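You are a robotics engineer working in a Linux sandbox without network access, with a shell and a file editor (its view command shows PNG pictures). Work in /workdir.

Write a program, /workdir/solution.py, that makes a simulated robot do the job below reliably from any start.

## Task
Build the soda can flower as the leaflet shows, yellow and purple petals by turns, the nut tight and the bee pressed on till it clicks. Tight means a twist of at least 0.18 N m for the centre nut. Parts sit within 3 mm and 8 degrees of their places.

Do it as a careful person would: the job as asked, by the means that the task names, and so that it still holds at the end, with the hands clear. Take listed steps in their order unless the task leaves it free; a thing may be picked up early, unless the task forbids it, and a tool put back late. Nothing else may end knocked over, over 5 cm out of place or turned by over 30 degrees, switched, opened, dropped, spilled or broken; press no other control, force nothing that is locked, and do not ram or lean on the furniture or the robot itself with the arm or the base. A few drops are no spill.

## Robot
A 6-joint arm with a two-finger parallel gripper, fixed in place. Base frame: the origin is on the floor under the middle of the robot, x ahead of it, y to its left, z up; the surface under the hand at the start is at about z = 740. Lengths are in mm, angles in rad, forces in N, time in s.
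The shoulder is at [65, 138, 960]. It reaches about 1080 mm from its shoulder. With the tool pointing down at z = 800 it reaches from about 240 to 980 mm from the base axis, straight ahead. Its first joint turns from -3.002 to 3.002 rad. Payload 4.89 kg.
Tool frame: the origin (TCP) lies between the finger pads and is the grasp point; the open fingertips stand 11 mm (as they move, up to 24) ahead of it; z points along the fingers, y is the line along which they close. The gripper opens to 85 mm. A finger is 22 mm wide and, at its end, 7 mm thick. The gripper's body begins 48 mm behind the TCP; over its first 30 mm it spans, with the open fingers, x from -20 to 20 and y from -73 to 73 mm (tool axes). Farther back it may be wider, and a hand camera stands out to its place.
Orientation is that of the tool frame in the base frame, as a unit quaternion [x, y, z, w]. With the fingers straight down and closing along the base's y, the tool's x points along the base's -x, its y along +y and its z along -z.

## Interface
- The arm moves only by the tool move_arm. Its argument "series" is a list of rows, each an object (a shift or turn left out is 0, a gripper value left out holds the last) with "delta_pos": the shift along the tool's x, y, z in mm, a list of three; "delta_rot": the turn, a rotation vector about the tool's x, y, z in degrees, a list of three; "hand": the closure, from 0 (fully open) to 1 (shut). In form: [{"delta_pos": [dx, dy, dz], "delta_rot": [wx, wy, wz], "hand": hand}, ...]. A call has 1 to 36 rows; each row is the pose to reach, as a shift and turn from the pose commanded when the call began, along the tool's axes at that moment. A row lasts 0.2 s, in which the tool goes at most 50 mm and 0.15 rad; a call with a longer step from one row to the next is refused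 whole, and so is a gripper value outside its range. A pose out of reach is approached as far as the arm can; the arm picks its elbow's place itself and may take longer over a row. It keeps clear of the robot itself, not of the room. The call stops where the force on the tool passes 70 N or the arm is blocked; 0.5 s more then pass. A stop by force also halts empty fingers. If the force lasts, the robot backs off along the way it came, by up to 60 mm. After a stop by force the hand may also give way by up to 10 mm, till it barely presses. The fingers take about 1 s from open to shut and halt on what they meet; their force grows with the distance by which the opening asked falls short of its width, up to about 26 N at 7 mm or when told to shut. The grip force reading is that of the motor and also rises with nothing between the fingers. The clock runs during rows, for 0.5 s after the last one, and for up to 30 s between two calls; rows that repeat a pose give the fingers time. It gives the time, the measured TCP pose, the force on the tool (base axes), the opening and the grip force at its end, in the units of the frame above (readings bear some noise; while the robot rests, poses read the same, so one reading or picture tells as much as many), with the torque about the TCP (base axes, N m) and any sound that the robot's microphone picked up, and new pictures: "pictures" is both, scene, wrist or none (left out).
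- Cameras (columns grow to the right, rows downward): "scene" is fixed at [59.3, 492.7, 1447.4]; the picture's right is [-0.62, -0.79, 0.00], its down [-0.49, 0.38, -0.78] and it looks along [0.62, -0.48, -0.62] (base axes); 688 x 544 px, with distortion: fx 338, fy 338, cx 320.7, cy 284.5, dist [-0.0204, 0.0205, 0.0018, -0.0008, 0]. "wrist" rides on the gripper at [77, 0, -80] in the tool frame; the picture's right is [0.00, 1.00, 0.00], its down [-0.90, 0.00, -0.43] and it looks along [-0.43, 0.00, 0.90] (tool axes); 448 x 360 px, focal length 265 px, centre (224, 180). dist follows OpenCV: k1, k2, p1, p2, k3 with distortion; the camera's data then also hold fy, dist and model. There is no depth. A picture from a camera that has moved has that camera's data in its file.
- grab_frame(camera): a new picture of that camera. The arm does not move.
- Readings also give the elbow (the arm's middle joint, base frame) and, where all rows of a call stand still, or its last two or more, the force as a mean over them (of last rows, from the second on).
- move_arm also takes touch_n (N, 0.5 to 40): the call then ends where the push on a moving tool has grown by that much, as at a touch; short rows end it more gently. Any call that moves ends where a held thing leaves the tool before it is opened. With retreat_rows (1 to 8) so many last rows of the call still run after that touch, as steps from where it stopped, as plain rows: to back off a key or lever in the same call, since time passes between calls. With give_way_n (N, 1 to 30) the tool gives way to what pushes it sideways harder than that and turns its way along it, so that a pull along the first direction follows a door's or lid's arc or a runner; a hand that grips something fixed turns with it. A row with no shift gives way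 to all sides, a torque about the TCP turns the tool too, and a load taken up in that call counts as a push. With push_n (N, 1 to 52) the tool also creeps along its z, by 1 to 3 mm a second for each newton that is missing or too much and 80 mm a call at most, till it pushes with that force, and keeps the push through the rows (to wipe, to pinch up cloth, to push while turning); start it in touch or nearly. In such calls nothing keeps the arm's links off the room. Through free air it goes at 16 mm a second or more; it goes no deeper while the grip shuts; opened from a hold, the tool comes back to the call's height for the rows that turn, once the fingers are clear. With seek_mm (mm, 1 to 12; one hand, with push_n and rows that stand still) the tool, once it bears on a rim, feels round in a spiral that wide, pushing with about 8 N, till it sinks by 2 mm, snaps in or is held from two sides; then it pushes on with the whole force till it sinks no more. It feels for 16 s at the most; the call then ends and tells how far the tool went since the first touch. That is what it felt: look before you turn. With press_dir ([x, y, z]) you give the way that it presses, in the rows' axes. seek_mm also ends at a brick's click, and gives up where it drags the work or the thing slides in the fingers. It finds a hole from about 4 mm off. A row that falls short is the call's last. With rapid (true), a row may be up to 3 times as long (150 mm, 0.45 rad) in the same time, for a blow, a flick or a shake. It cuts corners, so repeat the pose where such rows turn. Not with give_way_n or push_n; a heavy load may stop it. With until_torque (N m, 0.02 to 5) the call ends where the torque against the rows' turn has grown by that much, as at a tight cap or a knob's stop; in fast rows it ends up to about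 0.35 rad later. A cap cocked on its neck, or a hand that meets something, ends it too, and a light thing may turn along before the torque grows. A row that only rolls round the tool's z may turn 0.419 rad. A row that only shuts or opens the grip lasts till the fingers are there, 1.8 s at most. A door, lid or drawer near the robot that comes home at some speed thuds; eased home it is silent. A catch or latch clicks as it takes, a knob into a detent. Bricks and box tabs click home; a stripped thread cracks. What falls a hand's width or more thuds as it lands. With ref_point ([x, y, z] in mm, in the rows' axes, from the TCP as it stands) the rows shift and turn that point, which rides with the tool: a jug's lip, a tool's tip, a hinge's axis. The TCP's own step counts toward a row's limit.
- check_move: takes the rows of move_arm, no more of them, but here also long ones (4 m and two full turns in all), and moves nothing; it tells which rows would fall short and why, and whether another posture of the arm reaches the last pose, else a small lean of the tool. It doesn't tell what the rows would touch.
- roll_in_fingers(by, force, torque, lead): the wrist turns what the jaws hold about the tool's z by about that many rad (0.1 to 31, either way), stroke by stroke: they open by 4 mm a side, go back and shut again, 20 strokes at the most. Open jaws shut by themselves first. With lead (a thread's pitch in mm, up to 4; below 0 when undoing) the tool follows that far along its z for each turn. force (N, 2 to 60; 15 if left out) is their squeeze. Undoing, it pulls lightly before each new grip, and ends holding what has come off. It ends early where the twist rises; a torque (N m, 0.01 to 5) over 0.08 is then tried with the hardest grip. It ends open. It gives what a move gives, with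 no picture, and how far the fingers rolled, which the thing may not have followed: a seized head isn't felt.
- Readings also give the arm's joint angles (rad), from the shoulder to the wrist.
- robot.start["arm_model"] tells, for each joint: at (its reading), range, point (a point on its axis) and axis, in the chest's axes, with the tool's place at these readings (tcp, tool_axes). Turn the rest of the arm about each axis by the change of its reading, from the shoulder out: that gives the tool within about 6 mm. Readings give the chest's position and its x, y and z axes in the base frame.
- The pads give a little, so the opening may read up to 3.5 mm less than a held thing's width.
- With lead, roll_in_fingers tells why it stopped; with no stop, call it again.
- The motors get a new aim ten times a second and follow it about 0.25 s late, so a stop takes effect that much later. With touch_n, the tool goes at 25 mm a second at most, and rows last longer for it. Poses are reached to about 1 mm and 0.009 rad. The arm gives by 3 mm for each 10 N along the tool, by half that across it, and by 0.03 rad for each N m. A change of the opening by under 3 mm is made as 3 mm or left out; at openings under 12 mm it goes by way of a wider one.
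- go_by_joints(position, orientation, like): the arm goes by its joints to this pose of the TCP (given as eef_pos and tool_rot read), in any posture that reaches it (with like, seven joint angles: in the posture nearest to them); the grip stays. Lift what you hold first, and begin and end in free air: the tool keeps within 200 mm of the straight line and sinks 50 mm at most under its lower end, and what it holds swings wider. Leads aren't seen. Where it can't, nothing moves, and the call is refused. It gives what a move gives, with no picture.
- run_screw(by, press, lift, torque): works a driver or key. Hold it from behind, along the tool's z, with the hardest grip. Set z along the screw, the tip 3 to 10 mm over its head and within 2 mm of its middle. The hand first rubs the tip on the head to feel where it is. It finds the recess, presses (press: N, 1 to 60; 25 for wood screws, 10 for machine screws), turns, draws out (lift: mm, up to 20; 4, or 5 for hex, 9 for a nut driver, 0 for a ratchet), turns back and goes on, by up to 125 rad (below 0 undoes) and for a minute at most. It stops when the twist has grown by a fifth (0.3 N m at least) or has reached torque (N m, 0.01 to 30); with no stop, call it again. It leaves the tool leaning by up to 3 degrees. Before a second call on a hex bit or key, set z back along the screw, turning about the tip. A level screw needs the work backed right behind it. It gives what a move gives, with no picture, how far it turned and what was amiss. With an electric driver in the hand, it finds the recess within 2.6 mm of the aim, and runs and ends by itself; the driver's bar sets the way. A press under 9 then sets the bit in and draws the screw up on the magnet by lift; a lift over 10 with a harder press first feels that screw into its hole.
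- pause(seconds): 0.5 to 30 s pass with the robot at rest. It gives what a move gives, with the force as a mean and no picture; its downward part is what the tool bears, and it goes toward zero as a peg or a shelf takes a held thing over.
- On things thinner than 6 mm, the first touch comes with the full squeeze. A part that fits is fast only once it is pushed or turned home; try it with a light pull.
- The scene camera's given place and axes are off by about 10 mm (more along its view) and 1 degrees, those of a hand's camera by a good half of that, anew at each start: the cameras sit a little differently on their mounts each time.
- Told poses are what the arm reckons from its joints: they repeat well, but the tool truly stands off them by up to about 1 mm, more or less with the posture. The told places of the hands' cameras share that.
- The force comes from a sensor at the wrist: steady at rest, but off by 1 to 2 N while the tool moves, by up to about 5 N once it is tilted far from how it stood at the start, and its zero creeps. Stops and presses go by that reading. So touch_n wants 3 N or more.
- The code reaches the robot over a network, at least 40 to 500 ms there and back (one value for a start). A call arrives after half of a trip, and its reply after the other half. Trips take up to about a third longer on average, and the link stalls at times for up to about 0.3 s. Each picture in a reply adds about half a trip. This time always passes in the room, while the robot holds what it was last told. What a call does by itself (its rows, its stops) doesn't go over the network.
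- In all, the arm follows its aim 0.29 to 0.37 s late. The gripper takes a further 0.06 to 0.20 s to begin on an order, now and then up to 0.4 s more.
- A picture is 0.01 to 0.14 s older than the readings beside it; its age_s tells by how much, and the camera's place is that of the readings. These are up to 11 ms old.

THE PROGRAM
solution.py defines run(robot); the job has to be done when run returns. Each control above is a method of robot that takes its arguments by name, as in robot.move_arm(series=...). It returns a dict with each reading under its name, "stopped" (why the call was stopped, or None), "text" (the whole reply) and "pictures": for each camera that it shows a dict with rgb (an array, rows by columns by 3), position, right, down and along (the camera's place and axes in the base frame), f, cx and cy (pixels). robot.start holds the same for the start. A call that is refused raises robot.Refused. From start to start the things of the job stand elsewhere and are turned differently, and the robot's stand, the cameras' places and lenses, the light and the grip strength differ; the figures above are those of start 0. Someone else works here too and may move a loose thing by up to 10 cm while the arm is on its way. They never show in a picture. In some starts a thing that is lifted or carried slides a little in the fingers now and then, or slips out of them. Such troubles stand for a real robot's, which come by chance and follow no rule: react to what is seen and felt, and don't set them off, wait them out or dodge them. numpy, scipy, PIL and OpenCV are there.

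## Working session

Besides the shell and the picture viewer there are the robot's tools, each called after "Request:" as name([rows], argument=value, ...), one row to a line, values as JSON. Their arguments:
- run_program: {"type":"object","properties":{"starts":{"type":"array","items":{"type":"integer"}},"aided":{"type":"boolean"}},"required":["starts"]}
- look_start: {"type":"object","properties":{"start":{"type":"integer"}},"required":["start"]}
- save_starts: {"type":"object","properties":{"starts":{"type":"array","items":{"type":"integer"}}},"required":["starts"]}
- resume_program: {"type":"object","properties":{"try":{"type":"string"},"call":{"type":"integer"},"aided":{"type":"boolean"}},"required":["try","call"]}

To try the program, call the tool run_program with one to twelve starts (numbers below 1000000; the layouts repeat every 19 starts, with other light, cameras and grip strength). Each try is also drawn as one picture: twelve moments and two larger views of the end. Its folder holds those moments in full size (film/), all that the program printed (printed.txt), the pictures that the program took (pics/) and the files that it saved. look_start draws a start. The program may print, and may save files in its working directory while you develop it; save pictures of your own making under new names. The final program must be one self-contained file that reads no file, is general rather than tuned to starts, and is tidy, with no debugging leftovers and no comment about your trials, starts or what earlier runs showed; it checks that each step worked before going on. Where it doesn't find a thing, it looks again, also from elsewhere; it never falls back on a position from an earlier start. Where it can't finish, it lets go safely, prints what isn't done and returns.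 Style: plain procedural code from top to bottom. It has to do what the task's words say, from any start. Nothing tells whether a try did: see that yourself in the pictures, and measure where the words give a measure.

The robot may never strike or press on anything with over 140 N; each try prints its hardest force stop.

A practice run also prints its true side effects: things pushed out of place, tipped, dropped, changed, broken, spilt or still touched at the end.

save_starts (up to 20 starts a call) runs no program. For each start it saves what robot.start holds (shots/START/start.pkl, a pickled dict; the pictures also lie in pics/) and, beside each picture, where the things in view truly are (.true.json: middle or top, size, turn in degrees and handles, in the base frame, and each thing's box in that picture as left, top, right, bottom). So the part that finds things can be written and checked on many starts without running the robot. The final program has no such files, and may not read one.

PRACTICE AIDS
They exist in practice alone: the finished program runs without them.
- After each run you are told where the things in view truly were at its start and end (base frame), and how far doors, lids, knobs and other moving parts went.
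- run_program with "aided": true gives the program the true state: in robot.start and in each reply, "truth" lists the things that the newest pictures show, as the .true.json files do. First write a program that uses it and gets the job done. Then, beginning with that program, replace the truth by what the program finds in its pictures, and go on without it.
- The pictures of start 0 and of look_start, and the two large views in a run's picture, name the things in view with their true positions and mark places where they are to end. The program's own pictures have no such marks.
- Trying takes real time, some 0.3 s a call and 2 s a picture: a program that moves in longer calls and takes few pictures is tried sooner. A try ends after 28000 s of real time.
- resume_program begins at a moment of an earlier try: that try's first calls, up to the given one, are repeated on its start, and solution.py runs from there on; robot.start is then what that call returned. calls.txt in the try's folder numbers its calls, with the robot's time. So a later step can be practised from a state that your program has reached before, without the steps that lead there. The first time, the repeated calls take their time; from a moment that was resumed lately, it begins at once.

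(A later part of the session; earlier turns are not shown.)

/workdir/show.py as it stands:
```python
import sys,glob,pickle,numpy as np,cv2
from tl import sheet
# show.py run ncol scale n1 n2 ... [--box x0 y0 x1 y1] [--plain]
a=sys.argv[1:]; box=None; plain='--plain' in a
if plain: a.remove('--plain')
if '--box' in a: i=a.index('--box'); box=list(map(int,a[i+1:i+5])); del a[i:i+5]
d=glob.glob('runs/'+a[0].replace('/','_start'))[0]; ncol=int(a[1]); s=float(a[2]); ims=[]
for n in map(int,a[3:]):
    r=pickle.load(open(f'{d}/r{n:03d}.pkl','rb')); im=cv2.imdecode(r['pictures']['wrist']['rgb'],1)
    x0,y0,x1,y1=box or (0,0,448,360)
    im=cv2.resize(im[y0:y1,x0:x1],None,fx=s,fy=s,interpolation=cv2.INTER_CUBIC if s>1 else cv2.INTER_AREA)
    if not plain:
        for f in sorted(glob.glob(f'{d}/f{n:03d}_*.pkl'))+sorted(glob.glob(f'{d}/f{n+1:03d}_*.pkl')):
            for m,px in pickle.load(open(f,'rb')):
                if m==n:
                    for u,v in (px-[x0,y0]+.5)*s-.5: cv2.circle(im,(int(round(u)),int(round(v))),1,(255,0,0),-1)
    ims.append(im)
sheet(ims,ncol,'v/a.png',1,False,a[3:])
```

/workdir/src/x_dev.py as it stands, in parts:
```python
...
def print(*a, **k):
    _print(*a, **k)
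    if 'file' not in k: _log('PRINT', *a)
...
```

Request:
run_program(starts=[8,6,27,25,3,15], aided=true)

```text
start 8: the program ran to its end; ended at 703 s after 368 calls; force stops 0; side effects: none; picture: runs/019_start8/film.png
truly, at the start (base frame, mm): stem stand middle [657.0, -150.0, 837.0], turned 91.0 degrees; bamboo spacer middle [450.0, -165.0, 748.0], turned 148.0 degrees; collar with leaves middle [792.0, -527.0, 747.0], turned -162.0 degrees; bamboo spacer middle [500.0, -326.0, 748.0], turned -83.0 degrees; collar with leaves middle [839.0, -411.0, 747.0], turned 0.0 degrees; bamboo spacer middle [377.0, -300.0, 748.0], turned 44.0 degrees; five-pointed calyx middle [563.0, -500.0, 748.0], turned -82.0 degrees; slotted hub middle [597.0, -332.0, 753.0], turned -100.0 degrees; can bottom dome middle [408.0, -79.0, 748.0], turned 156.0 degrees; yellow petal middle [376.0, 196.0, 743.0], turned 142.0 degrees; yellow petal middle [554.0, 197.0, 761.0], turned 0.0 degrees; yellow petal middle [457.0, 203.0, 743.0], turned 91.0 degrees; yellow petal middle [554.0, 113.0, 761.0], turned 0.0 degrees; yellow petal middle [447.0, 35.0, 743.0], turned -62.0 degrees; purple petal middle [663.0, 230.0, 761.0], turned 0.0 degrees; purple petal middle [663.0, 188.0, 761.0], turned 0.0 degrees
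truly, at the end (base frame, mm): stem stand middle [657.0, -150.0, 837.0], turned 91.0 degrees; collar with leaves middle [656.0, -150.0, 842.0], turned 174.0 degrees; collar with leaves middle [656.0, -151.0, 814.0], turned -6.0 degrees; slotted hub middle [657.0, -150.0, 892.0], turned -82.0 degrees; can bottom dome middle [408.0, -79.0, 748.0], turned 156.0 degrees; yellow petal middle [582.0, -137.0, 894.0], turned 170.0 degrees; yellow petal middle [737.0, -98.0, 754.0], turned 62.0 degrees; yellow petal middle [374.0, -300.0, 754.0], turned 131.0 degrees; yellow petal middle [709.0, -204.0, 895.0], turned -46.0 degrees; yellow petal middle [622.0, -217.0, 894.0], turned -118.0 degrees; purple petal middle [605.0, -96.0, 895.0], turned 134.0 degrees; purple petal middle [588.0, -183.0, 894.0], turned -154.0 degrees; purple petal middle [693.0, -83.0, 894.0], turned 62.0 degrees; purple petal middle [667.0, -225.0, 895.0], turned -82.0 degrees; purple petal middle [736.0, -277.0, 754.0], turned -89.0 degrees; centre nut middle [571.0, -7.0, 747.0], turned 99.0 degrees
The flower is built.
calls 288 time 703.0

start 6: the program ran to its end; ended at 681 s after 407 calls; force stops 0; side effects: none; picture: runs/019_start6/film.png
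truly, at the start (base frame, mm): stem stand middle [648.0, -180.0, 837.0], turned 92.0 degrees; bamboo spacer middle [561.0, -431.0, 748.0], turned -9.0 degrees; collar with leaves middle [722.0, -337.0, 747.0], turned -89.0 degrees; bamboo spacer middle [427.0, -166.0, 748.0], turned -77.0 degrees; collar with leaves middle [856.0, -370.0, 747.0], turned -79.0 degrees; bamboo spacer middle [528.0, -159.0, 748.0], turned -115.0 degrees; five-pointed calyx middle [635.0, -533.0, 748.0], turned -90.0 degrees; slotted hub middle [553.0, -340.0, 753.0], turned -11.0 degrees; can bottom dome middle [436.0, -252.0, 748.0], turned -75.0 degrees; yellow petal middle [558.0, 257.0, 761.0], turned 1.0 degrees; yellow petal middle [559.0, 215.0, 761.0], turned 1.0 degrees; yellow petal middle [560.0, 173.0, 761.0], turned 1.0 degrees; yellow petal middle [575.0, -1.0, 743.0], turned 98.0 degrees; yellow petal middle [561.0, 89.0, 761.0], turned 1.0 degrees; purple petal middle [722.0, 270.0, 743.0], turned 173.0 degrees; purple petal middle [679.0, 197.0, 761.0], turned 0.0 degrees
truly, at the end (base frame, mm): stem stand middle [648.0, -180.0, 837.0], turned 92.0 degrees; collar with leaves middle [648.0, -179.0, 814.0], turned -8.0 degrees; collar with leaves middle [648.0, -180.0, 842.0], turned 171.0 degrees; slotted hub middle [648.0, -180.0, 892.0], turned 19.0 degrees; can bottom dome middle [436.0, -252.0, 748.0], turned -75.0 degrees; yellow petal middle [602.0, -120.0, 894.0], turned 127.0 degrees; yellow petal middle [404.0, -277.0, 754.0], turned 145.0 degrees; yellow petal middle [620.0, -327.0, 754.0], turned -143.0 degrees; yellow petal middle [693.0, -118.0, 894.0], turned 55.0 degrees; yellow petal middle [715.0, -135.0, 754.0], turned -29.0 degrees; purple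 petal middle [624.0, -53.0, 754.0], turned -109.0 degrees; purple petal middle [605.0, -243.0, 894.0], turned -124.0 degrees; purple petal middle [720.0, -155.0, 894.0], turned 19.0 degrees; purple petal middle [809.0, -446.0, 754.0], turned -25.0 degrees; purple petal middle [424.0, -77.0, 754.0], turned 89.0 degrees; centre nut middle [473.0, 6.0, 747.0], turned 145.0 degrees
The flower is built.
calls 327 time 680.6

start 27: the program ran to its end; ended at 781 s after 454 calls; force stops 0; side effects: none; picture: runs/019_start27/film.png
truly, at the start (base frame, mm): stem stand middle [657.0, -150.0, 837.0], turned 91.0 degrees; bamboo spacer middle [450.0, -165.0, 748.0], turned 148.0 degrees; collar with leaves middle [792.0, -527.0, 747.0], turned -162.0 degrees; bamboo spacer middle [500.0, -326.0, 748.0], turned -83.0 degrees; collar with leaves middle [839.0, -411.0, 747.0], turned 0.0 degrees; bamboo spacer middle [377.0, -300.0, 748.0], turned 44.0 degrees; five-pointed calyx middle [563.0, -500.0, 748.0], turned -82.0 degrees; slotted hub middle [597.0, -332.0, 753.0], turned -100.0 degrees; can bottom dome middle [408.0, -79.0, 748.0], turned 156.0 degrees; yellow petal middle [376.0, 196.0, 743.0], turned 142.0 degrees; yellow petal middle [554.0, 197.0, 761.0], turned 0.0 degrees; yellow petal middle [457.0, 203.0, 743.0], turned 91.0 degrees; yellow petal middle [554.0, 113.0, 761.0], turned 0.0 degrees; yellow petal middle [447.0, 35.0, 743.0], turned -62.0 degrees; purple petal middle [663.0, 230.0, 761.0], turned 0.0 degrees; purple petal middle [663.0, 188.0, 761.0], turned 0.0 degrees
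truly, at the end (base frame, mm): stem stand middle [657.0, -150.0, 837.0], turned 91.0 degrees; bamboo spacer middle [657.0, -151.0, 800.0], turned 172.0 degrees; collar with leaves middle [657.0, -150.0, 842.0], turned 174.0 degrees; bamboo spacer middle [656.0, -150.0, 828.0], turned -34.0 degrees; collar with leaves middle [657.0, -151.0, 814.0], turned -6.0 degrees; slotted hub middle [657.0, -151.0, 892.0], turned -80.0 degrees; can bottom dome middle [408.0, -79.0, 748.0], turned 156.0 degrees; yellow petal middle [582.0, -139.0, 894.0], turned 171.0 degrees; yellow petal middle [618.0, -384.0, 754.0], turned -103.0 degrees; yellow petal middle [590.0, 42.0, 754.0], turned 113.0 degrees; yellow petal middle [728.0, -218.0, 754.0], turned -90.0 degrees; yellow petal middle [724.0, -115.0, 894.0], turned 28.0 degrees; purple petal middle [603.0, -96.0, 896.0], turned 136.0 degrees; purple petal middle [589.0, -185.0, 894.0], turned -152.0 degrees; purple petal middle [710.0, 58.0, 754.0], turned -100.0 degrees; purple petal middle [703.0, -295.0, 754.0], turned 31.0 degrees
Setback: the spacer did not go onto the stem
Setback: the fingers met something at the purple
The flower is built.
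calls 374 time 780.8

start 25: the program ran to its end; ended at 668 s after 395 calls; force stops 0; side effects: none; picture: runs/019_start25/film.png
truly, at the start (base frame, mm): stem stand middle [648.0, -180.0, 837.0], turned 92.0 degrees; bamboo spacer middle [561.0, -431.0, 748.0], turned -9.0 degrees; collar with leaves middle [722.0, -337.0, 747.0], turned -89.0 degrees; bamboo spacer middle [427.0, -166.0, 748.0], turned -77.0 degrees; collar with leaves middle [856.0, -370.0, 747.0], turned -79.0 degrees; bamboo spacer middle [528.0, -159.0, 748.0], turned -115.0 degrees; five-pointed calyx middle [635.0, -533.0, 748.0], turned -90.0 degrees; slotted hub middle [553.0, -340.0, 753.0], turned -11.0 degrees; can bottom dome middle [436.0, -252.0, 748.0], turned -75.0 degrees; yellow petal middle [558.0, 257.0, 761.0], turned 1.0 degrees; yellow petal middle [559.0, 215.0, 761.0], turned 1.0 degrees; yellow petal middle [560.0, 173.0, 761.0], turned 1.0 degrees; yellow petal middle [575.0, -1.0, 743.0], turned 98.0 degrees; yellow petal middle [561.0, 89.0, 761.0], turned 1.0 degrees; purple petal middle [722.0, 270.0, 743.0], turned 173.0 degrees; purple petal middle [679.0, 197.0, 761.0], turned 0.0 degrees
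truly, at the end (base frame, mm): stem stand middle [648.0, -180.0, 837.0], turned 92.0 degrees; collar with leaves middle [648.0, -180.0, 814.0], turned -9.0 degrees; collar with leaves middle [648.0, -180.0, 842.0], turned 171.0 degrees; bamboo spacer middle [648.0, -180.0, 800.0], turned -91.0 degrees; slotted hub middle [649.0, -180.0, 892.0], turned 23.0 degrees; can bottom dome middle [436.0, -252.0, 748.0], turned -75.0 degrees; yellow petal middle [598.0, -123.0, 894.0], turned 131.0 degrees; yellow petal middle [440.0, -437.0, 754.0], turned -81.0 degrees; yellow petal middle [645.0, -332.0, 754.0], turned -125.0 degrees; yellow petal middle [689.0, -115.0, 894.0], turned 59.0 degrees; yellow petal middle [736.0, -143.0, 754.0], turned 175.0 degrees; purple petal middle [642.0, -104.0, 894.0], turned 95.0 degrees; purple petal middle [762.0, -173.0, 761.0], turned 65.0 degrees; purple petal middle [776.0, -318.0, 756.0], turned -90.0 degrees; purple petal middle [751.0, -292.0, 754.0], turned 135.0 degrees; purple petal middle [574.0, -141.0, 754.0], turned 25.0 degrees
The flower is built.
calls 315 time 668.0

start 3: the program ran to its end; ended at 235 s after 104 calls; force stops 0; side effects: none; picture: runs/019_start3/film.png
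truly, at the start (base frame, mm): stem stand middle [695.0, -50.0, 837.0], turned -74.0 degrees; bamboo spacer middle [508.0, -329.0, 748.0], turned -118.0 degrees; collar with leaves middle [651.0, -455.0, 747.0], turned 82.0 degrees; bamboo spacer middle [506.0, -58.0, 748.0], turned 46.0 degrees; collar with leaves middle [908.0, -336.0, 747.0], turned 131.0 degrees; bamboo spacer middle [406.0, -132.0, 748.0], turned -35.0 degrees; five-pointed calyx middle [747.0, -381.0, 748.0], turned -133.0 degrees; slotted hub middle [617.0, -233.0, 753.0], turned -58.0 degrees; can bottom dome middle [521.0, -413.0, 748.0], turned 66.0 degrees; yellow petal middle [475.0, 252.0, 743.0], turned -159.0 degrees; yellow petal middle [604.0, 247.0, 761.0], turned 0.0 degrees; yellow petal middle [604.0, 205.0, 761.0], turned 0.0 degrees; yellow petal middle [429.0, 196.0, 743.0], turned 179.0 degrees; yellow petal middle [504.0, 68.0, 743.0], turned 4.0 degrees; purple petal middle [767.0, 284.0, 761.0], turned -1.0 degrees; purple petal middle [766.0, 242.0, 761.0], turned -1.0 degrees
truly, at the end (base frame, mm): stem stand middle [695.0, -50.0, 837.0], turned -74.0 degrees; bamboo spacer middle [508.0, -329.0, 748.0], turned -118.0 degrees; collar with leaves middle [651.0, -455.0, 747.0], turned 82.0 degrees; bamboo spacer middle [506.0, -58.0, 748.0], turned 46.0 degrees; collar with leaves middle [908.0, -336.0, 747.0], turned 131.0 degrees; bamboo spacer middle [406.0, -132.0, 748.0], turned -35.0 degrees; five-pointed calyx middle [747.0, -381.0, 748.0], turned -133.0 degrees; slotted hub middle [617.0, -233.0, 753.0], turned -58.0 degrees; can bottom dome middle [521.0, -413.0, 748.0], turned 66.0 degrees; yellow petal middle [475.0, 252.0, 743.0], turned -159.0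 degrees; yellow petal middle [604.0, 247.0, 761.0], turned 0.0 degrees; yellow petal middle [604.0, 205.0, 761.0], turned 0.0 degrees; yellow petal middle [429.0, 196.0, 743.0], turned 179.0 degrees; yellow petal middle [504.0, 68.0, 743.0], turned 4.0 degrees; purple petal middle [767.0, 284.0, 761.0], turned -1.0 degrees; purple petal middle [766.0, 242.0, 761.0], turned -1.0 degrees
Setback: the stand or the hub is not in sight
Setback: the stand or the hub is not in sight
Setback: the stand or the hub is not in sight
Setback: the stand or the hub is not in sight
Setback: the stand or the hub is not in sight
Setback: the stand or the hub is not in sight
Not done from the spacer on: the stand or the hub is not in sight
calls 104 time 235.2

start 15: the program ran to its end; ended at 966 s after 467 calls; force stops 0; side effects: none; picture: runs/019_start15/film.png
truly, at the start (base frame, mm): stem stand middle [769.0, -92.0, 837.0], turned 162.0 degrees; bamboo spacer middle [563.0, -534.0, 748.0], turned -121.0 degrees; collar with leaves middle [604.0, -272.0, 747.0], turned -85.0 degrees; bamboo spacer middle [654.0, -349.0, 748.0], turned 44.0 degrees; collar with leaves middle [813.0, -238.0, 747.0], turned 178.0 degrees; bamboo spacer middle [571.0, -64.0, 748.0], turned 6.0 degrees; five-pointed calyx middle [795.0, -489.0, 748.0], turned -149.0 degrees; slotted hub middle [742.0, -333.0, 753.0], turned -97.0 degrees; can bottom dome middle [410.0, -308.0, 748.0], turned 30.0 degrees; yellow petal middle [446.0, 119.0, 743.0], turned 18.0 degrees; yellow petal middle [654.0, 197.0, 761.0], turned 0.0 degrees; yellow petal middle [654.0, 155.0, 761.0], turned 0.0 degrees; yellow petal middle [654.0, 113.0, 761.0], turned 0.0 degrees; yellow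 petal middle [654.0, 71.0, 761.0], turned 0.0 degrees; purple petal middle [799.0, 224.0, 761.0], turned -13.0 degrees; purple petal middle [790.0, 183.0, 761.0], turned -13.0 degrees
truly, at the end (base frame, mm): stem stand middle [769.0, -92.0, 837.0], turned 162.0 degrees; collar with leaves middle [769.0, -93.0, 842.0], turned 2.0 degrees; collar with leaves middle [769.0, -93.0, 814.0], turned -178.0 degrees; slotted hub middle [769.0, -93.0, 892.0], turned -88.0 degrees; can bottom dome middle [410.0, -308.0, 748.0], turned 30.0 degrees; yellow petal middle [732.0, -87.0, 906.0], turned -113.0 degrees; yellow petal middle [539.0, 35.0, 754.0], turned 173.0 degrees; yellow petal middle [744.0, 48.0, 754.0], turned 153.0 degrees; yellow petal middle [771.0, -169.0, 894.0], turned -88.0 degrees; yellow petal middle [879.0, -152.0, 754.0], turned -60.0 degrees; purple petal middle [823.0, 56.0, 754.0], turned 40.0 degrees; purple petal middle [713.0, -212.0, 754.0], turned 58.0 degrees; purple petal middle [841.0, -67.0, 894.0], turned 20.0 degrees; purple petal middle [816.0, -153.0, 894.0], turned -52.0 degrees; purple petal middle [569.0, -47.0, 754.0], turned -83.0 degrees; centre nut middle [520.0, 65.0, 747.0], turned -23.0 degrees
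Setback: the flower is not where it was
The flower is built.
calls 387 time 965.7
```

```bash
cd /workdir; cat > pol.py <<'E'
import sys,re
for d in sys.argv[1:]:
    print('==',d); last=None
    for l in open(d+'/log.txt'):
        l=l.rstrip()
        if l.startswith('VARIANT'): print(); print('V',l[8:].replace('slot ',''),end=' | '); last=None
        elif l.startswith('MISS'): print('MISS',end=' ')
        elif 'POLL' in l:
            P=re.findall(r'[yp](-?\d+):(\d+)/(\d+)',l); tag=l.split()[1]
            odd=['%s:%s/%s'%p for p in P if not(int(p[1])<=895 and 4<=int(p[2])<=8)]
            s=(len(P),odd)
            if s!=last: print(tag,len(P),*odd,end='; ')
            last=s
            if 'heard' in l: print('THUD@'+tag,end=' ')
        elif 'heard' in l: print('THUD#',l.split()[2],end=' ')
E
python3 pol.py runs/019_start{8,6,27,25,15} | cut -c1-260
```

```text
== runs/019_start8

V 2 8 yaw -45 (0.6 0.1 0.6)(-0.1 3.9 0.2) | in 1; 
V 3 6 yaw -118 (0.3 0.0 0.9)(-0.2 0.0 -0.2) | in 2 -119:897/2; open 2; 
V 4 0 yaw 25 (-0.1 -0.3 4.1)(0.2 0.0 -0.3) | in 3 26:900/2; open 3; 
V 0 2 yaw 97 (0.1 0.0 1.4)(0.2 -0.1 -0.2) | in 4 98:898/1; open 4; 
V 1 4 yaw 169 (-0.4 -0.4 -1.6)(0.2 -0.1 0.0) | in 5 170:895/1 -47:896/3; open 5 97:903/10; open 5; THUD# move 
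V 2 9 yaw -10 (0.4 0.0 0.9)(0.2 3.9 -0.0) | in 3 168:895/1; 
V 3 7 yaw -83 (0.1 0.6 1.3)(0.1 -0.0 0.0) | in 3 168:895/1; open 3 168:896/4; up6 3; 
V 4 1 yaw 61 (0.1 -0.1 3.6)(0.2 -0.0 -0.1) | in 3; 
V 0 5 yaw -155 (1.2 -0.2 1.0)(-0.0 0.1 0.1) | in 4 -155:897/1; open 4 167:897/4 -48:896/1; open 4 167:897/4 -49:896/0 -157:896/1; wait 4 168:896/5 -49:895/2; up6 4 -49:895/2; 
V 1 3 yaw 132 (0.4 0.5 -0.6)(-0.2 0.1 -0.2) | in 5 -48:896/1 132:895/1; open 5 -47:895/1 133:895/2; wait 5 -46:895/1 133:895/2; wait 5 -46:895/1 134:895/1; == runs/019_start6

V 2 8 yaw -12 (0.3 -0.2 0.9)(-0.0 3.7 -0.0) | in 1; 
V 3 0 yaw 58 (0.3 0.0 1.0)(-0.0 0.2 -0.0) | in 2 59:897/1; open 2; 
V 4 6 yaw -84 (-0.2 0.5 3.1)(0.1 0.1 -0.2) | in 3 -84:900/2; open 3; 
V 0 4 yaw -156 (-0.4 0.3 0.5)(0.2 0.0 0.0) | in 4 -156:896/1; open 4; THUD# move 
V 1 2 yaw 131 (-0.3 -0.4 -0.7)(-0.1 -0.1 -0.0) | in 4 131:895/1 -86:897/1 57:897/4 -13:908/17; THUD# move open 3; 
V 2 7 yaw -47 (0.8 0.3 0.5)(-0.1 3.9 0.0) | in 2; 
V 3 9 yaw 23 (0.5 -0.4 0.8)(0.3 -0.2 0.1) | in 2; THUD# move 
V 4 5 yaw -118 (-0.4 -0.6 4.7)(-0.0 -0.1 -0.0) | in 3 -119:901/1; open 3 134:895/3 61:893/3 -118:897/3; open 3 133:896/1 -117:894/3; wait 3; MISS MISS MISS MISS 
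V 0 3 yaw 171 (0.8 -0.2 25.0)(0.3 -0.3 -0.1) | in 3; THUD# move MISS MISS MISS MISS 
V 1 1 yaw 98 (-0.6 0.2 24.7)(0.2 -0.3 0.3) | in 4 99:921/0; THUD# move open 3; == runs/019_start27

V 2 8 yaw -52 (-0.0 -0.3 0.7)(-0.2 3.9 0.1) | in 1; 
V 3 0 yaw 18 (0.1 -0.1 1.1)(0.2 0.3 0.1) | in 2 19:897/2; open 2; 
V 4 6 yaw -125 (0.0 -0.4 4.4)(0.1 -0.3 0.0) | in 3 -124:901/1; open 3; 
V 0 2 yaw 90 (0.3 -0.6 1.3)(-0.1 -0.0 -0.1) | in 4 91:897/1 -55:895/3 17:895/2; open 4 -124:895/2 -52:896/1 20:896/1; open 4 -52:895/3 21:906/9; wait 4 92:900/10 -37:927/56 20:897/3; THUD# paus wait 2; 
V 1 4 yaw 164 (-0.3 0.3 -0.4)(-0.0 0.1 0.3) | in 3 164:895/1 21:896/3; THUD# move open 3 -159:801/144; open 3 153:791/99; wait 2; MISS MISS MISS MISS 
V 2 9 yaw -14 (-1.0 0.6 24.4)(0.0 0.7 0.4) | in 2; THUD# move 
V 3 7 yaw -85 (-0.4 0.8 0.9)(0.2 -0.1 0.1) | in 2; 
V 4 1 yaw 60 (0.3 -0.8 3.7)(0.0 -0.0 -0.2) | in 2; 
V 0 5 yaw -156 (-0.5 -0.1 0.7)(0.1 0.0 -0.1) | in 3 -156:897/1; open 3; THUD# move 
V 1 3 yaw 131 (0.3 0.6 -1.2)(0.2 0.1 -0.1) | in 4 170:920/27 24:899/4 133:895/2; open 4 136:896/12; == runs/019_start25

V 3 8 yaw -13 (0.4 0.5 1.8)(0.1 -0.1 -0.1) | in 1 -14:898/2; open 1; 
V 4 0 yaw 58 (0.1 0.4 3.6)(0.2 0.1 0.3) | in 2 59:899/1; open 2; 
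V 0 6 yaw -85 (0.5 -0.4 1.2)(-0.0 -0.1 0.0) | in 3 -85:898/1; open 3; 
V 1 4 yaw -157 (0.6 -0.2 -0.4)(0.0 -0.2 0.0) | in 4 -157:896/2; open 4; 
V 2 2 yaw 130 (0.8 0.6 0.5)(-0.0 4.1 0.0) | in 5; 
V 3 7 yaw -49 (-0.0 -0.5 1.3)(-0.1 -0.1 0.1) | in 4 133:897/1 -158:905/7 -85:895/2 58:899/3; THUD# move open 4 49:920/36; 
V 4 9 yaw 18 (0.2 -0.4 3.6)(0.3 0.2 0.1) | in 4; MISS THUD# move 
V 0 5 yaw -122 (-0.3 0.1 1.8)(-0.1 0.1 0.0) | in 4 27:865/137 -123:898/0; THUD# move open 3; MISS MISS MISS THUD# move MISS 
V 1 3 yaw 165 (-0.4 -0.6 24.8)(-0.1 -0.0 -0.3) | in 2 129:896/10; THUD# move open 2 129:896/9; 
V 2 1 yaw 94 (-0.2 0.1 0.7)(-0.1 3.8 0.1) | in 3; == runs/019_start15

V 4 8 yaw 4 (0.2 0.2 4.9)(-0.1 0.1 -0.1) | in 1 5:901/0; open 1; 
V 0 6 yaw -67 (0.3 -0.6 1.2)(0.1 0.0 -0.1) | in 2 -67:897/1; open 2; 
V 1 0 yaw 75 (-0.2 0.2 -0.8)(-0.2 -0.1 0.0) | in 3 76:895/1; open 3 75:895/1; 
V 2 4 yaw -140 (0.6 0.3 0.9)(0.2 3.9 0.0) | in 4 76:895/1; 
V 3 2 yaw 147 (0.1 -0.0 1.1)(-0.0 0.1 0.1) | in 5 147:896/1 76:895/1; open 5 76:895/1; 
V 4 7 yaw -32 (-0.5 -0.2 4.0)(-0.1 0.1 0.0) | in 5 147:894/3 74:899/4 4:900/5; open 4 143:913/28; MISS MISS 
V 0 9 yaw 35 (-0.1 -0.1 2.0)(0.1 0.1 0.1) | in 5 138:912/26 36:898/1; open 5 141:936/23 -148:911/16 -7:895/1; open 5 -104:902/59 -151:896/0 -78:898/4 -7:896/2; THUD# paus wait 4 -96:907/90; THUD# move MISS MISS MISS MISS 
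V 1 5 yaw -118 (0.1 -0.5 24.8)(0.0 0.0 -0.2) | in 4 -122:906/80 -119:921/0; THUD# move open 3 -122:906/80; MISS MISS MISS MISS 
V 2 1 yaw 99 (-0.1 -0.4 24.6)(-0.5 -0.1 -0.1) | in 4 -124:906/80 99:921/1; THUD# move open 3 -124:906/80; MISS MISS MISS MISS 
V 3 3 yaw 173 (0.3 0.1 24.2)(-0.3 -0.2 -0.0) | in 3 -113:906/81; THUD# move open 3 -113:906/80; 
```

```bash
cd /workdir && awk '/VARIANT 0 slot 2/,/VARIANT 2 slot 9/' runs/019_start27/log.txt | grep -E "POLL|VARIANT|MISS|track|share|move T|err" | cut -c1-190 | head -64; grep -h "move T" -A1 runs/019_start{8,6,25,15}/log.txt | grep err | awk '{gsub(/[()]/,""); for(i=2;i<=7;i++){s[i]+=$i*$i}; n++} END{for(i=2;i<=7;i++) printf "%.2f ", sqrt(s[i]/n); print n}'
```

```text
VARIANT 0 slot 2 yaw 90 (0.3 -0.6 1.3)(-0.1 -0.0 -0.1)
   POLL in None y-128:895/4 y91:897/1 y-55:895/3 y17:895/2 [([656.0, -150.0, 892.0], -91.0, 0)]
       err (0.4 0.2 0.1) (0.0 -0.1 -0.1)
   POLL open None y-124:895/2 y93:895/5 y-52:896/1 y20:896/1 [([657.0, -150.0, 893.0], -87.0, 1)]
   POLL open None y-124:894/5 y93:894/5 y-52:895/3 y21:906/9 [([657.0, -150.0, 893.0], -88.0, 0)]
   POLL wait None y-123:894/5 y92:900/10 y-37:927/56 y20:897/3 [([657.0, -150.0, 893.0], -87.0, 1)]
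   POLL wait None y-124:895/6 y20:894/5 [([657.0, -150.0, 892.0], -88.0, 0)]
   POLL up6 None y-124:895/6 y20:894/5 [([657.0, -150.0, 892.0], -88.0, 0)]
   POLL up30 None y-124:895/6 y20:894/5 [([657.0, -150.0, 892.0], -88.0, 0)]
   POLL wait None y-124:895/6 y20:894/5 [([657.0, -150.0, 892.0], -88.0, 0)]
   fit51 share 0.99 (399.4 176.9 754.5)(141.4 22.2 -0.1) moved (-0.2 -0.0 0.8) (0.1 -0.7 -0.9)
   fit52 share 0.96 (399.3 177.0 754.7)(141.5 22.5 0.1) moved (0.2 -0.1 -0.2) (0.5 0.2 -0.7)
    #232 481s move T (390.5 183.9 783.1) (141 23 -0) F (-0.5 -0.9 -0.8) g 21.1  
       err (-0.6 -0.1 -0.0) (0.0 -0.0 0.0)
       err (-0.2 -0.1 -0.2) (-0.3 0.2 -0.0)
       err (-0.1 -0.5 1.0) (0.0 -0.1 0.0)
   fit53 share 0.86 (614.8 -137.1 915.7)(162.7 -0.3 -0.1) moved (-0.1 0.1 -0.1) (0.2 0.4 0.4)
   fit54 share 0.89 (656.2 -150.5 881.0)(20.5 -0.0 0.0) moved (-0.7 -0.4 0.2) (0.0 -0.0 2.2)
  track True (656.2 -150.5 740.0) truth slotted  (657.0 -150.0 892.0) yaw -88.0 tilt 0
    #238 498s move T (614.9 -138.3 939.8) (164 1 0) F (0.4 -0.2 -0.1) g 12.7  
       err (0.6 0.6 0.1) (-0.3 0.1 -0.0)
    #239 500s move T (614.5 -139.1 925.3) (164 1 0) F (0.8 -0.7 0.8) g 12.7  
       err (0.2 -0.2 0.6) (-0.3 -0.0 -0.0)
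VARIANT 1 slot 4 yaw 164 (-0.3 0.3 -0.4)(-0.0 0.1 0.3)
   POLL in None y164:895/1 y-123:893/7 y21:896/3 [([656.0, -150.0, 893.0], -87.0, 2)]
       err (-0.4 0.7 0.1) (-0.1 0.1 -0.0)
   POLL open None y165:894/5 y-159:801/144 y19:894/4 [([657.0, -150.0, 892.0], -87.0, 0)]
   POLL open None y165:894/5 y153:791/99 y19:894/4 [([657.0, -150.0, 892.0], -87.0, 0)]
   POLL wait None y165:894/5 y19:894/4 [([657.0, -150.0, 892.0], -87.0, 0)]
   POLL wait None y165:894/5 y19:894/4 [([657.0, -150.0, 892.0], -87.0, 0)]
   POLL up6 None y165:894/5 y19:894/4 [([657.0, -150.0, 892.0], -87.0, 0)]
   POLL up30 None y165:894/5 y19:894/4 [([657.0, -150.0, 892.0], -87.0, 0)]
   POLL wait None y165:894/5 y19:894/4 [([657.0, -150.0, 892.0], -87.0, 0)]
   fit55 share 0.71 (631.0 62.6 760.8)(0.4 2.4 -0.3) moved (3.1 -1.7 -2.3) (0.5 -0.5 4.0)
   fit56 share 0.75 (631.0 62.5 760.6)(0.4 2.1 -0.6) moved (0.3 -1.4 -3.4) (0.6 -1.0 0.9)
    #251 529s move T (633.1 62.6 797.8) (0 2 -0) F (-0.1 0.0 0.4) g 21.1  stopped in row 5: the force on the tool changed by as much as was asked; the commanded pose now lies on the ro
   fit57 share 0.92 (656.4 -150.1 880.5)(20.7 -0.1 -0.1) moved (0.4 0.6 -0.5) (-0.0 -0.1 -0.9)
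  track True (656.4 -150.1 740.0) truth slotted  (657.0 -150.0 892.0) yaw -87.0 tilt 0
   fit58 share 0.77 (630.9 62.5 761.1)(0.6 3.0 -0.3) moved (0.5 1.0 -0.3) (0.6 1.4 0.9)
   fit59 share 0.78 (630.9 62.6 761.2)(0.5 2.9 -0.2) moved (0.4 -0.4 -0.6) (-2.0 1.0 2.3)
    #275 580s move T (632.8 62.9 791.7) (1 3 -0) F (0.7 0.1 0.1) g 20.8  
       err (-0.8 0.0 0.0) (0.2 -0.2 0.0)
       err (-0.5 0.2 0.3) (-0.2 0.2 0.0)
       err (0.1 0.3 0.4) (-0.3 0.0 -0.0)
   fit60 share 0.64 (698.7 -161.6 914.7)(-13.7 0.6 -0.4) moved (-0.2 -0.0 -0.2) (0.1 0.6 1.7)
   fit61 share 0.74 (656.7 -150.0 880.7)(20.6 -0.0 -0.1) moved (0.4 0.1 0.2) (-0.1 -0.1 -0.0)
  track True (656.7 -150.0 740.0) truth slotted  (657.0 -150.0 892.0) yaw -87.0 tilt 0
    #280 589s move T (699.4 -161.7 940.2) (-17 -1 0) F (-0.3 -0.6 -0.1) g 12.7  
       err (0.0 0.1 0.7) (-0.2 -0.0 -0.0)
    #281 591s move T (699.4 -162.1 932.8) (-17 -1 0) F (-0.4 -0.5 2.5) g 12.7  
       err (0.0 -0.3 1.3) (-0.3 -0.1 -0.0)
    #282 592s move T (700.0 -162.0 933.0) (-17 0 0) F (0.7 -1.3 1.3) g 12.7  stopped in row 3: the force on the tool changed by as much as was asked; the commanded pose now lies on the ro
MISS
       err (-0.4 0.0 -1.1) (0.6 0.9 -0.4)
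       err (-0.5 0.0 -0.6) (0.2 0.7 0.1)
   fit62 share 0.57 (699.1 -161.7 914.1)(-16.3 -2.1 -0.1) moved (0.7 -0.1 0.0) (-0.8 -2.6 -1.0)
   fit63 share 0.68 (656.1 -150.4 880.8)(22.0 -0.0 -0.0) moved (-0.7 -0.4 0.1) (-0.0 -0.1 1.4)
  track True (656.1 -150.4 740.0) truth slotted  (656.0 -150.0 892.0) yaw -86.0 tilt 0
    #285 596s move T (699.2 -161.5 939.5) (-15 2 0) F (0.1 -0.2 0.4) g 12.7  
       err (-0.5 -0.0 -0.1) (0.2 0.5 -0.1)
    #286 598s move T (700.5 -161.7 933.1) (-15 2 0) F (0.6 0.0 0.8) g 12.7  stopped in row 4: the force on the tool changed by as much as was asked; the commanded pose now lies on the ro
MISS
       err (-1.1 0.2 -0.4) (0.2 -0.2 0.3)
       err (-1.3 0.2 0.6) (0.2 -0.2 0.3)
0.50 0.31 0.42 0.14 0.14 0.15 105
```

```bash
cd /workdir
cat > solution.py <<'E'
import numpy as np
from scipy.spatial.transform import Rotation as Rot
def run(robot):
    f=open('log.txt','w')
    S={'p':np.array(robot.start['eef_pos'],float),'R':Rot.from_quat(robot.start['tool_rot']).as_matrix()}
    def go(ps,tag,**k):
        rows=[{'delta_pos':(S['R'].T@(np.array(p)-S['p'])).tolist()} for p in ps]
        r=robot.move_arm(series=rows,**k); S['p']=np.array(ps[-1],float)
        e=np.array(r['eef_pos'])-S['p']; w=Rot.from_matrix(Rot.from_quat(r['tool_rot']).as_matrix()@S['R'].T).as_rotvec(degrees=True)
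        print(tag,np.round(S['p']-B,1),'e',np.round(e,1),np.round(w,2),r['joint angles'] if 'joint angles' in r else '',r['stopped'] or '',file=f)
    def line(q,step):
        n=int(np.ceil(np.linalg.norm(q-S['p'])/step)); return [S['p']+(q-S['p'])*i/n for i in range(1,n+1)]
    B=np.array([600,-100,1040.]); Z=np.array([0,0,1.]); X=np.array([1.,0,0]); Y=np.array([0,1.,0])
    go(line(B,40),'to')
    for i in range(3): go([B],'hold')
    for i in range(1,9): go([B+0.25*i*X],'x.25')
    for i in range(1,9): go([B+2*X+0.25*i*Y],'y.25')
    for step,k in ((12,{}),(2,{}),(2,{'touch_n':4}),(0.5,{})):
        for j in range(4):
            go(line(B+12*Z,12),'up'); go(line(B,step),'down%s%s'%(step,'T'*len(k)),**k)
    for i in range(1,11): go([B-2*i*Z],'z2')
    for i in range(1,9): go([B-20*Z-i*Z]*3,'z1x3')
    print([k for k in robot.start])
E
```

```text
(no output)
```

Request:
run_program(starts=[8], aided=true)

```text
start 8: the program ran to its end; ended at 105 s after 70 calls; force stops 0; side effects: none; picture: runs/020_start8/film.png
truly, at the start (base frame, mm): stem stand middle [657.0, -150.0, 837.0], turned 91.0 degrees; bamboo spacer middle [450.0, -165.0, 748.0], turned 148.0 degrees; collar with leaves middle [792.0, -527.0, 747.0], turned -162.0 degrees; bamboo spacer middle [500.0, -326.0, 748.0], turned -83.0 degrees; collar with leaves middle [839.0, -411.0, 747.0], turned 0.0 degrees; bamboo spacer middle [377.0, -300.0, 748.0], turned 44.0 degrees; five-pointed calyx middle [563.0, -500.0, 748.0], turned -82.0 degrees; slotted hub middle [597.0, -332.0, 753.0], turned -100.0 degrees; can bottom dome middle [408.0, -79.0, 748.0], turned 156.0 degrees; yellow petal middle [376.0, 196.0, 743.0], turned 142.0 degrees; yellow petal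 middle [554.0, 197.0, 761.0], turned 0.0 degrees; yellow petal middle [457.0, 203.0, 743.0], turned 91.0 degrees; yellow petal middle [554.0, 113.0, 761.0], turned 0.0 degrees; yellow petal middle [447.0, 35.0, 743.0], turned -62.0 degrees; purple petal middle [663.0, 230.0, 761.0], turned 0.0 degrees; purple petal middle [663.0, 188.0, 761.0], turned 0.0 degrees
truly, at the end (base frame, mm): stem stand middle [657.0, -150.0, 837.0], turned 91.0 degrees; bamboo spacer middle [450.0, -165.0, 748.0], turned 148.0 degrees; collar with leaves middle [792.0, -527.0, 747.0], turned -162.0 degrees; bamboo spacer middle [500.0, -326.0, 748.0], turned -83.0 degrees; collar with leaves middle [839.0, -411.0, 747.0], turned 0.0 degrees; bamboo spacer middle [377.0, -300.0, 748.0], turned 44.0 degrees; five-pointed calyx middle [563.0, -500.0, 748.0], turned -82.0 degrees; slotted hub middle [597.0, -332.0, 753.0], turned -100.0 degrees; can bottom dome middle [408.0, -79.0, 748.0], turned 156.0 degrees; yellow petal middle [376.0, 196.0, 743.0], turned 142.0 degrees; yellow petal middle [554.0, 197.0, 761.0], turned 0.0 degrees; yellow petal middle [457.0, 203.0, 743.0], turned 91.0 degrees; yellow petal middle [554.0, 113.0, 761.0], turned 0.0 degrees; yellow petal middle [447.0, 35.0, 743.0], turned -62.0 degrees; purple petal middle [663.0, 230.0, 761.0], turned 0.0 degrees; purple petal middle [663.0, 188.0, 761.0], turned 0.0 degrees
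['stopped', 'text', 'time_s', 'eef_pos', 'tool_rot', 'wrist_force', 'wrist_torque', 'finger_gap', 'gripper_force', 'joint angles', 'elbow', 'chest position', 'chest axes', 'truth', 'pictures', 'arm_model']
```

```bash
cd /workdir && cat runs/020_start8/log.txt | sed -e 's/  */ /g' | cut -c1-130
```

```text
to [0. 0. 0.] e [0.5 0.2 0.1] [-0. 0.11 -0. ] [-0.428, 0.127, 0.0, 1.698, 1.826, 1.573, -0.429] 
hold [0. 0. 0.] e [ 0.2 -0.2 0.2] [0. 0. 0.] [-0.429, 0.127, 0.0, 1.7, 1.826, 1.573, -0.431] 
hold [0. 0. 0.] e [ 0.3 -0.2 0.2] [0. 0. 0.] [-0.429, 0.127, 0.0, 1.7, 1.826, 1.573, -0.431] 
hold [0. 0. 0.] e [ 0.3 -0.2 0.2] [0. 0. 0.] [-0.429, 0.127, 0.0, 1.7, 1.826, 1.573, -0.431] 
x.25 [0.2 0. 0. ] e [ 0. -0.2 0.2] [0. 0. 0.] [-0.429, 0.127, 0.0, 1.7, 1.826, 1.573, -0.431] 
x.25 [0.5 0. 0. ] e [-0.3 -0.2 0.2] [0. 0. 0.] [-0.429, 0.127, 0.0, 1.7, 1.826, 1.573, -0.431] 
x.25 [0.8 0. 0. ] e [-0.5 -0.2 0.2] [0. 0. 0.] [-0.429, 0.127, 0.0, 1.7, 1.826, 1.573, -0.431] 
x.25 [1. 0. 0.] e [-0.7 -0.2 0.2] [0. 0. 0.] [-0.429, 0.127, 0.0, 1.7, 1.826, 1.573, -0.431] 
x.25 [1.2 0. 0. ] e [-1. -0.2 0.2] [0. 0. 0.] [-0.429, 0.127, 0.0, 1.7, 1.826, 1.573, -0.431] 
x.25 [1.5 0. 0. ] e [0.1 0. 0.4] [0. 0. 0.] [-0.428, 0.129, 0.0, 1.696, 1.826, 1.573, -0.429] 
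x.25 [1.8 0. 0. ] e [-0. 0. 0.4] [0. 0. 0.] [-0.428, 0.129, 0.0, 1.696, 1.826, 1.573, -0.429] 
x.25 [2. 0. 0.] e [-0.3 0. 0.4] [0. 0. 0.] [-0.428, 0.129, 0.0, 1.696, 1.826, 1.573, -0.429] 
y.25 [2. 0.2 0. ] e [-0.3 -0.2 0.4] [0. 0. 0.] [-0.428, 0.129, 0.0, 1.696, 1.826, 1.573, -0.429] 
y.25 [2. 0.5 0. ] e [-0.3 -0.5 0.4] [0. 0. 0.] [-0.428, 0.129, 0.0, 1.696, 1.826, 1.573, -0.429] 
y.25 [2. 0.8 0. ] e [-0.3 -0.8 0.4] [0. 0. 0.] [-0.428, 0.129, 0.0, 1.696, 1.826, 1.573, -0.429] 
y.25 [2. 1. 0.] e [-0.3 -1. 0.4] [0. 0. 0.] [-0.428, 0.129, 0.0, 1.696, 1.826, 1.573, -0.429] 
y.25 [2. 1.2 0. ] e [-0.3 0.2 0.4] [0. 0. 0.] [-0.426, 0.129, 0.0, 1.696, 1.826, 1.573, -0.428] 
y.25 [2. 1.5 0. ] e [-0.2 -0.3 0.3] [0. 0. 0.] [-0.426, 0.129, 0.0, 1.696, 1.826, 1.573, -0.428] 
y.25 [2. 1.8 0. ] e [-0.3 -0.5 0.4] [0. 0. 0.] [-0.426, 0.129, 0.0, 1.696, 1.826, 1.573, -0.428] 
y.25 [2. 2. 0.] e [-0.3 -0.8 0.4] [0. 0. 0.] [-0.426, 0.129, 0.0, 1.696, 1.826, 1.573, -0.428] 
up [ 0. 0. 12.] e [-0.3 -0.8 -0.1] [0. 0. 0.] [-0.431, 0.119, 0.0, 1.679, 1.798, 1.571, -0.433] 
down12 [0. 0. 0.] e [-0.9 -0.4 0. ] [ 0.11 0. -0. ] [-0.431, 0.124, 0.0, 1.703, 1.827, 1.573, -0.433] 
up [ 0. 0. 12.] e [-1.1 -0.4 0. ] [0. 0. 0.] [-0.431, 0.117, 0.0, 1.681, 1.798, 1.573, -0.433] 
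down12 [0. 0. 0.] e [-0.9 -0.4 0.1] [ 0.11 0.11 -0. ] [-0.431, 0.124, 0.0, 1.703, 1.827, 1.573, -0.433] 
up [ 0. 0. 12.] e [-1. -0.3 0.5] [0. 0. 0.] [-0.431, 0.117, 0.0, 1.681, 1.798, 1.573, -0.433] 
down12 [0. 0. 0.] e [-0.7 -0.4 -0.2] [ 0.11 0.11 -0. ] [-0.431, 0.126, 0.0, 1.703, 1.827, 1.573, -0.433] 
up [ 0. 0. 12.] e [-1.2 -0.2 0.3] [0. 0. 0.] [-0.431, 0.117, 0.0, 1.679, 1.798, 1.573, -0.433] 
down12 [0. 0. 0.] e [-0.7 -0.4 -0.3] [ 0.11 0. -0. ] [-0.431, 0.126, 0.0, 1.703, 1.829, 1.573, -0.433] 
up [ 0. 0. 12.] e [-1. -0.4 0.2] [0. 0. 0.] [-0.431, 0.117, 0.0, 1.679, 1.798, 1.573, -0.433] 
down2 [0. 0. 0.] e [-0.3 -0.7 -0.2] [0. 0. 0.] [-0.431, 0.126, 0.0, 1.702, 1.827, 1.573, -0.433] 
up [ 0. 0. 12.] e [-0.4 -0.6 0.4] [0. 0. 0.] [-0.431, 0.119, 0.0, 1.677, 1.796, 1.573, -0.433] 
down2 [0. 0. 0.] e [-0.3 -0.7 0.4] [0. 0. 0.] [-0.431, 0.126, 0.0, 1.702, 1.826, 1.573, -0.433] 
up [ 0. 0. 12.] e [-0.3 -0.7 0.1] [0. 0. 0.] [-0.431, 0.119, 0.0, 1.679, 1.798, 1.573, -0.433] 
down2 [0. 0. 0.] e [-0.5 -0.6 -0.4] [0. 0. 0.] [-0.431, 0.126, 0.0, 1.702, 1.827, 1.573, -0.433] 
up [ 0. 0. 12.] e [-0.4 -0.5 0.2] [0. 0. 0.] [-0.431, 0.119, 0.0, 1.677, 1.796, 1.573, -0.433] 
down2 [0. 0. 0.] e [-0.1 -0.5 -0.2] [0. 0. 0.] [-0.431, 0.126, 0.0, 1.702, 1.827, 1.573, -0.433] 
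up [ 0. 0. 12.] e [-0.7 -0.4 0.2] [0. 0. 0.] [-0.429, 0.119, 0.0, 1.679, 1.798, 1.573, -0.433] 
down2T [0. 0. 0.] e [-0.2 -0.5 -0.1] [0. 0. 0.] [-0.429, 0.126, 0.0, 1.702, 1.827, 1.573, -0.433] 
up [ 0. 0. 12.] e [-0.3 -0.3 0.4] [0. 0. 0.] [-0.429, 0.119, 0.0, 1.677, 1.796, 1.573, -0.433] 
down2T [0. 0. 0.] e [-0.3 -0.4 -0.2] [0. 0. 0.] [-0.429, 0.126, 0.0, 1.702, 1.827, 1.573, -0.433] 
up [ 0. 0. 12.] e [-0.7 -0.4 0.4] [0. 0. 0.] [-0.429, 0.119, 0.0, 1.677, 1.796, 1.573, -0.433] 
down2T [0. 0. 0.] e [-0.3 -0.5 -0.4] [0. 0. 0.] [-0.429, 0.126, 0.0, 1.703, 1.829, 1.573, -0.433] 
up [ 0. 0. 12.] e [-0.4 -0.2 0. ] [0. 0. 0.] [-0.429, 0.119, 0.0, 1.679, 1.798, 1.573, -0.433] 
down2T [0. 0. 0.] e [-0.4 -0.5 0.2] [0. 0. 0.] [-0.429, 0.126, 0.0, 1.702, 1.827, 1.573, -0.433] 
up [ 0. 0. 12.] e [-0.6 -0.2 -0.2] [0. 0. 0.] [-0.429, 0.119, 0.0, 1.679, 1.798, 1.573, -0.433] 
down0.5 [0. 0. 0.] e [-0.1 0. -0.2] [0. 0. 0.] [-0.429, 0.126, 0.0, 1.702, 1.827, 1.573, -0.431] 
up [ 0. 0. 12.] e [-0.6 -0.1 0.6] [0. 0. 0.] [-0.429, 0.119, 0.0, 1.677, 1.796, 1.573, -0.431] 
down0.5 [0. 0. 0.] e [-0.2 -0.1 -0.4] [0. 0. 0.] [-0.429, 0.126, 0.0, 1.702, 1.829, 1.573, -0.431] 
up [ 0. 0. 12.] e [-0.4 0. 0.2] [0. 0. 0.] [-0.429, 0.119, 0.0, 1.677, 1.798, 1.573, -0.431] 
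down0.5 [0. 0. 0.] e [-0.3 0.1 0.2] [0. 0. 0.] [-0.429, 0.126, 0.0, 1.702, 1.827, 1.573, -0.431] 
up [ 0. 0. 12.] e [-0.9 -0.7 0.2] [0. 0. 0.] [-0.431, 0.117, 0.0, 1.679, 1.798, 1.573, -0.433] 
down0.5 [0. 0. 0.] e [-0.6 -0.4 -0.3] [0. 0. 0.] [-0.431, 0.126, 0.0, 1.703, 1.829, 1.573, -0.433] 
z2 [ 0. 0. -2.] e [-0.5 -0.7 0. ] [0. 0. 0.] [-0.431, 0.126, 0.0, 1.707, 1.833, 1.573, -0.433] 
z2 [ 0. 0. -4.] e [-0.7 -0.6 -0.1] [0. 0. 0.] [-0.431, 0.127, 0.0, 1.71, 1.838, 1.573, -0.433] 
z2 [ 0. 0. -6.] e [-0.5 -0.4 -0.2] [ 0.11 0. -0. ] [-0.431, 0.129, 0.0, 1.714, 1.843, 1.573, -0.433] 
z2 [ 0. 0. -8.] e [-0.5 -0.2 -0.3] [ 0.11 0. -0. ] [-0.431, 0.131, 0.0, 1.719, 1.848, 1.573, -0.433] 
z2 [ 0. 0. -10.] e [-0.7 -0.5 -0.3] [0. 0. 0.] [-0.431, 0.131, 0.0, 1.723, 1.854, 1.573, -0.433] 
z2 [ 0. 0. -12.] e [-0.8 -0.5 0.2] [0. 0. 0.] [-0.431, 0.133, 0.0, 1.726, 1.859, 1.573, -0.433] 
z2 [ 0. 0. -14.] e [-0.6 -0.3 -0.2] [0. 0. 0.] [-0.431, 0.134, 0.0, 1.73, 1.864, 1.573, -0.433] 
z2 [ 0. 0. -16.] e [-0.7 -0.4 -0.1] [0. 0. 0.] [-0.431, 0.136, 0.0, 1.733, 1.869, 1.573, -0.433] 
z2 [ 0. 0. -18.] e [-0.7 -0.4 -0.2] [0. 0. 0.] [-0.431, 0.138, 0.0, 1.737, 1.874, 1.573, -0.433] 
z2 [ 0. 0. -20.] e [-0.6 -0.4 -0.4] [ 0.11 0. -0. ] [-0.431, 0.138, 0.0, 1.742, 1.88, 1.573, -0.433] 
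z1x3 [ 0. 0. -21.] e [-0.5 -0.3 0. ] [0. 0. 0.] [-0.429, 0.14, 0.0, 1.744, 1.881, 1.573, -0.433] 
z1x3 [ 0. 0. -22.] e [-0.4 -0.4 -0.1] [0. 0. 0.] [-0.429, 0.14, 0.0, 1.745, 1.885, 1.573, -0.433] 
z1x3 [ 0. 0. -23.] e [-0.8 -0.4 -0.3] [0. 0. 0.] [-0.429, 0.141, 0.0, 1.747, 1.887, 1.573, -0.433] 
z1x3 [ 0. 0. -24.] e [-0.6 -0.4 -0.3] [0. 0. 0.] [-0.429, 0.141, 0.0, 1.749, 1.89, 1.573, -0.433] 
z1x3 [ 0. 0. -25.] e [-0.7 -0.3 -0.1] [0. 0. 0.] [-0.429, 0.141, 0.0, 1.751, 1.892, 1.573, -0.433] 
z1x3 [ 0. 0. -26.] e [-0.7 -0.2 0.1] [0. 0. 0.] [-0.429, 0.143, 0.0, 1.752, 1.895, 1.573, -0.433] 
z1x3 [ 0. 0. -27.] e [-0.8 -0.4 -0.1] [0. 0. 0.] [-0.429, 0.143, 0.0, 1.754, 1.897, 1.573, -0.433] 
z1x3 [ 0. 0. -28.] e [-0.3 -0.2 -0.1] [0. 0. 0.] [-0.429, 0.145, 0.0, 1.756, 1.899, 1.573, -0.433] 
```

```bash
cd /workdir; grep -E "^    #(24[6-9]|25[01]|27[0-9]|28[0-9]) .*PIC" runs/019_start27/log.txt | cut -c1-80; grep calib runs/019_start*/log.txt; python3 show.py 019/27 4 2 271 272 274 279 284 288 237 230 --box 124 130 324 360
```

```text
    #247 521s move  (674.8 32.5 887.4) (100 -6 0) F (0.2 -0.3 0.3) g 85.2 PIC 
    #248 525s move  (635.7 62.5 851.4) (-0 3 0) F (0.2 -0.6 -0.2) g 60.5 PIC 
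    #250 528s move  (632.8 62.9 813.4) (0 2 0) F (0.1 -0.6 0.3) g 21.1 PIC 
    #270 570s move  (645.8 -159.9 985.0) (40 -6 0) F (0.0 0.6 0.0) g 85.2 PIC 
    #271 572s move  (664.6 33.8 887.4) (80 -6 -0) F (0.1 -0.5 -0.1) g 85.2 PIC 
    #272 576s move  (634.8 62.1 851.9) (1 3 0) F (0.1 0.2 0.0) g 60.1 PIC 
    #274 578s move  (633.0 62.5 813.6) (1 3 -0) F (0.2 0.3 0.2) g 20.8 PIC 
    #279 588s move  (699.2 -161.6 945.5) (-15 -0 -0) F (0.0 -0.6 0.1) g 12.7 PIC
    #284 595s move  (698.9 -161.8 944.9) (-17 -0 0) F (-0.4 0.2 0.6) g 12.7 PIC 
    #288 601s move  (698.4 -161.3 946.2) (-14 2 0) F (-0.1 0.5 0.1) g 12.7 PIC 
runs/019_start15/log.txt:  calib (7, np.float64(0.23387181001574198)) (8.03 -1.91 5.49 -0.00 0.42 0.27)
runs/019_start25/log.txt:  calib (8, np.float64(0.2521025421561496)) (3.59 -1.82 0.19 -0.32 0.22 0.50)
runs/019_start27/log.txt:  calib (6, np.float64(0.19793005943847056)) (7.57 -0.62 2.54 0.76 0.36 0.12)
runs/019_start6/log.txt:  calib (8, np.float64(0.229376089376471)) (2.02 -5.33 -3.49 -0.50 -0.21 0.55)
runs/019_start8/log.txt:  calib (7, np.float64(0.21097965267024946)) (-2.38 0.67 1.15 -0.15 -0.02 0.01)Traceback (most recent call last):
  File "/workdir/show.py", line 9, in <module>
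    r=pickle.load(open(f'{d}/r{n:03d}.pkl','rb')); im=cv2.imdecode(r['pictures']['wrist']['rgb'],1)
                  ~~~~^^^^^^^^^^^^^^^^^^^^^^^^^^
FileNotFoundError: [Errno 2] No such file or directory: 'runs/019_start27/r230.pkl'
```

```bash
cd /workdir && python3 show.py 019/27 3 2.4 271 272 274 279 284 237 --box 114 140 334 360
```

```text
(no output)
```

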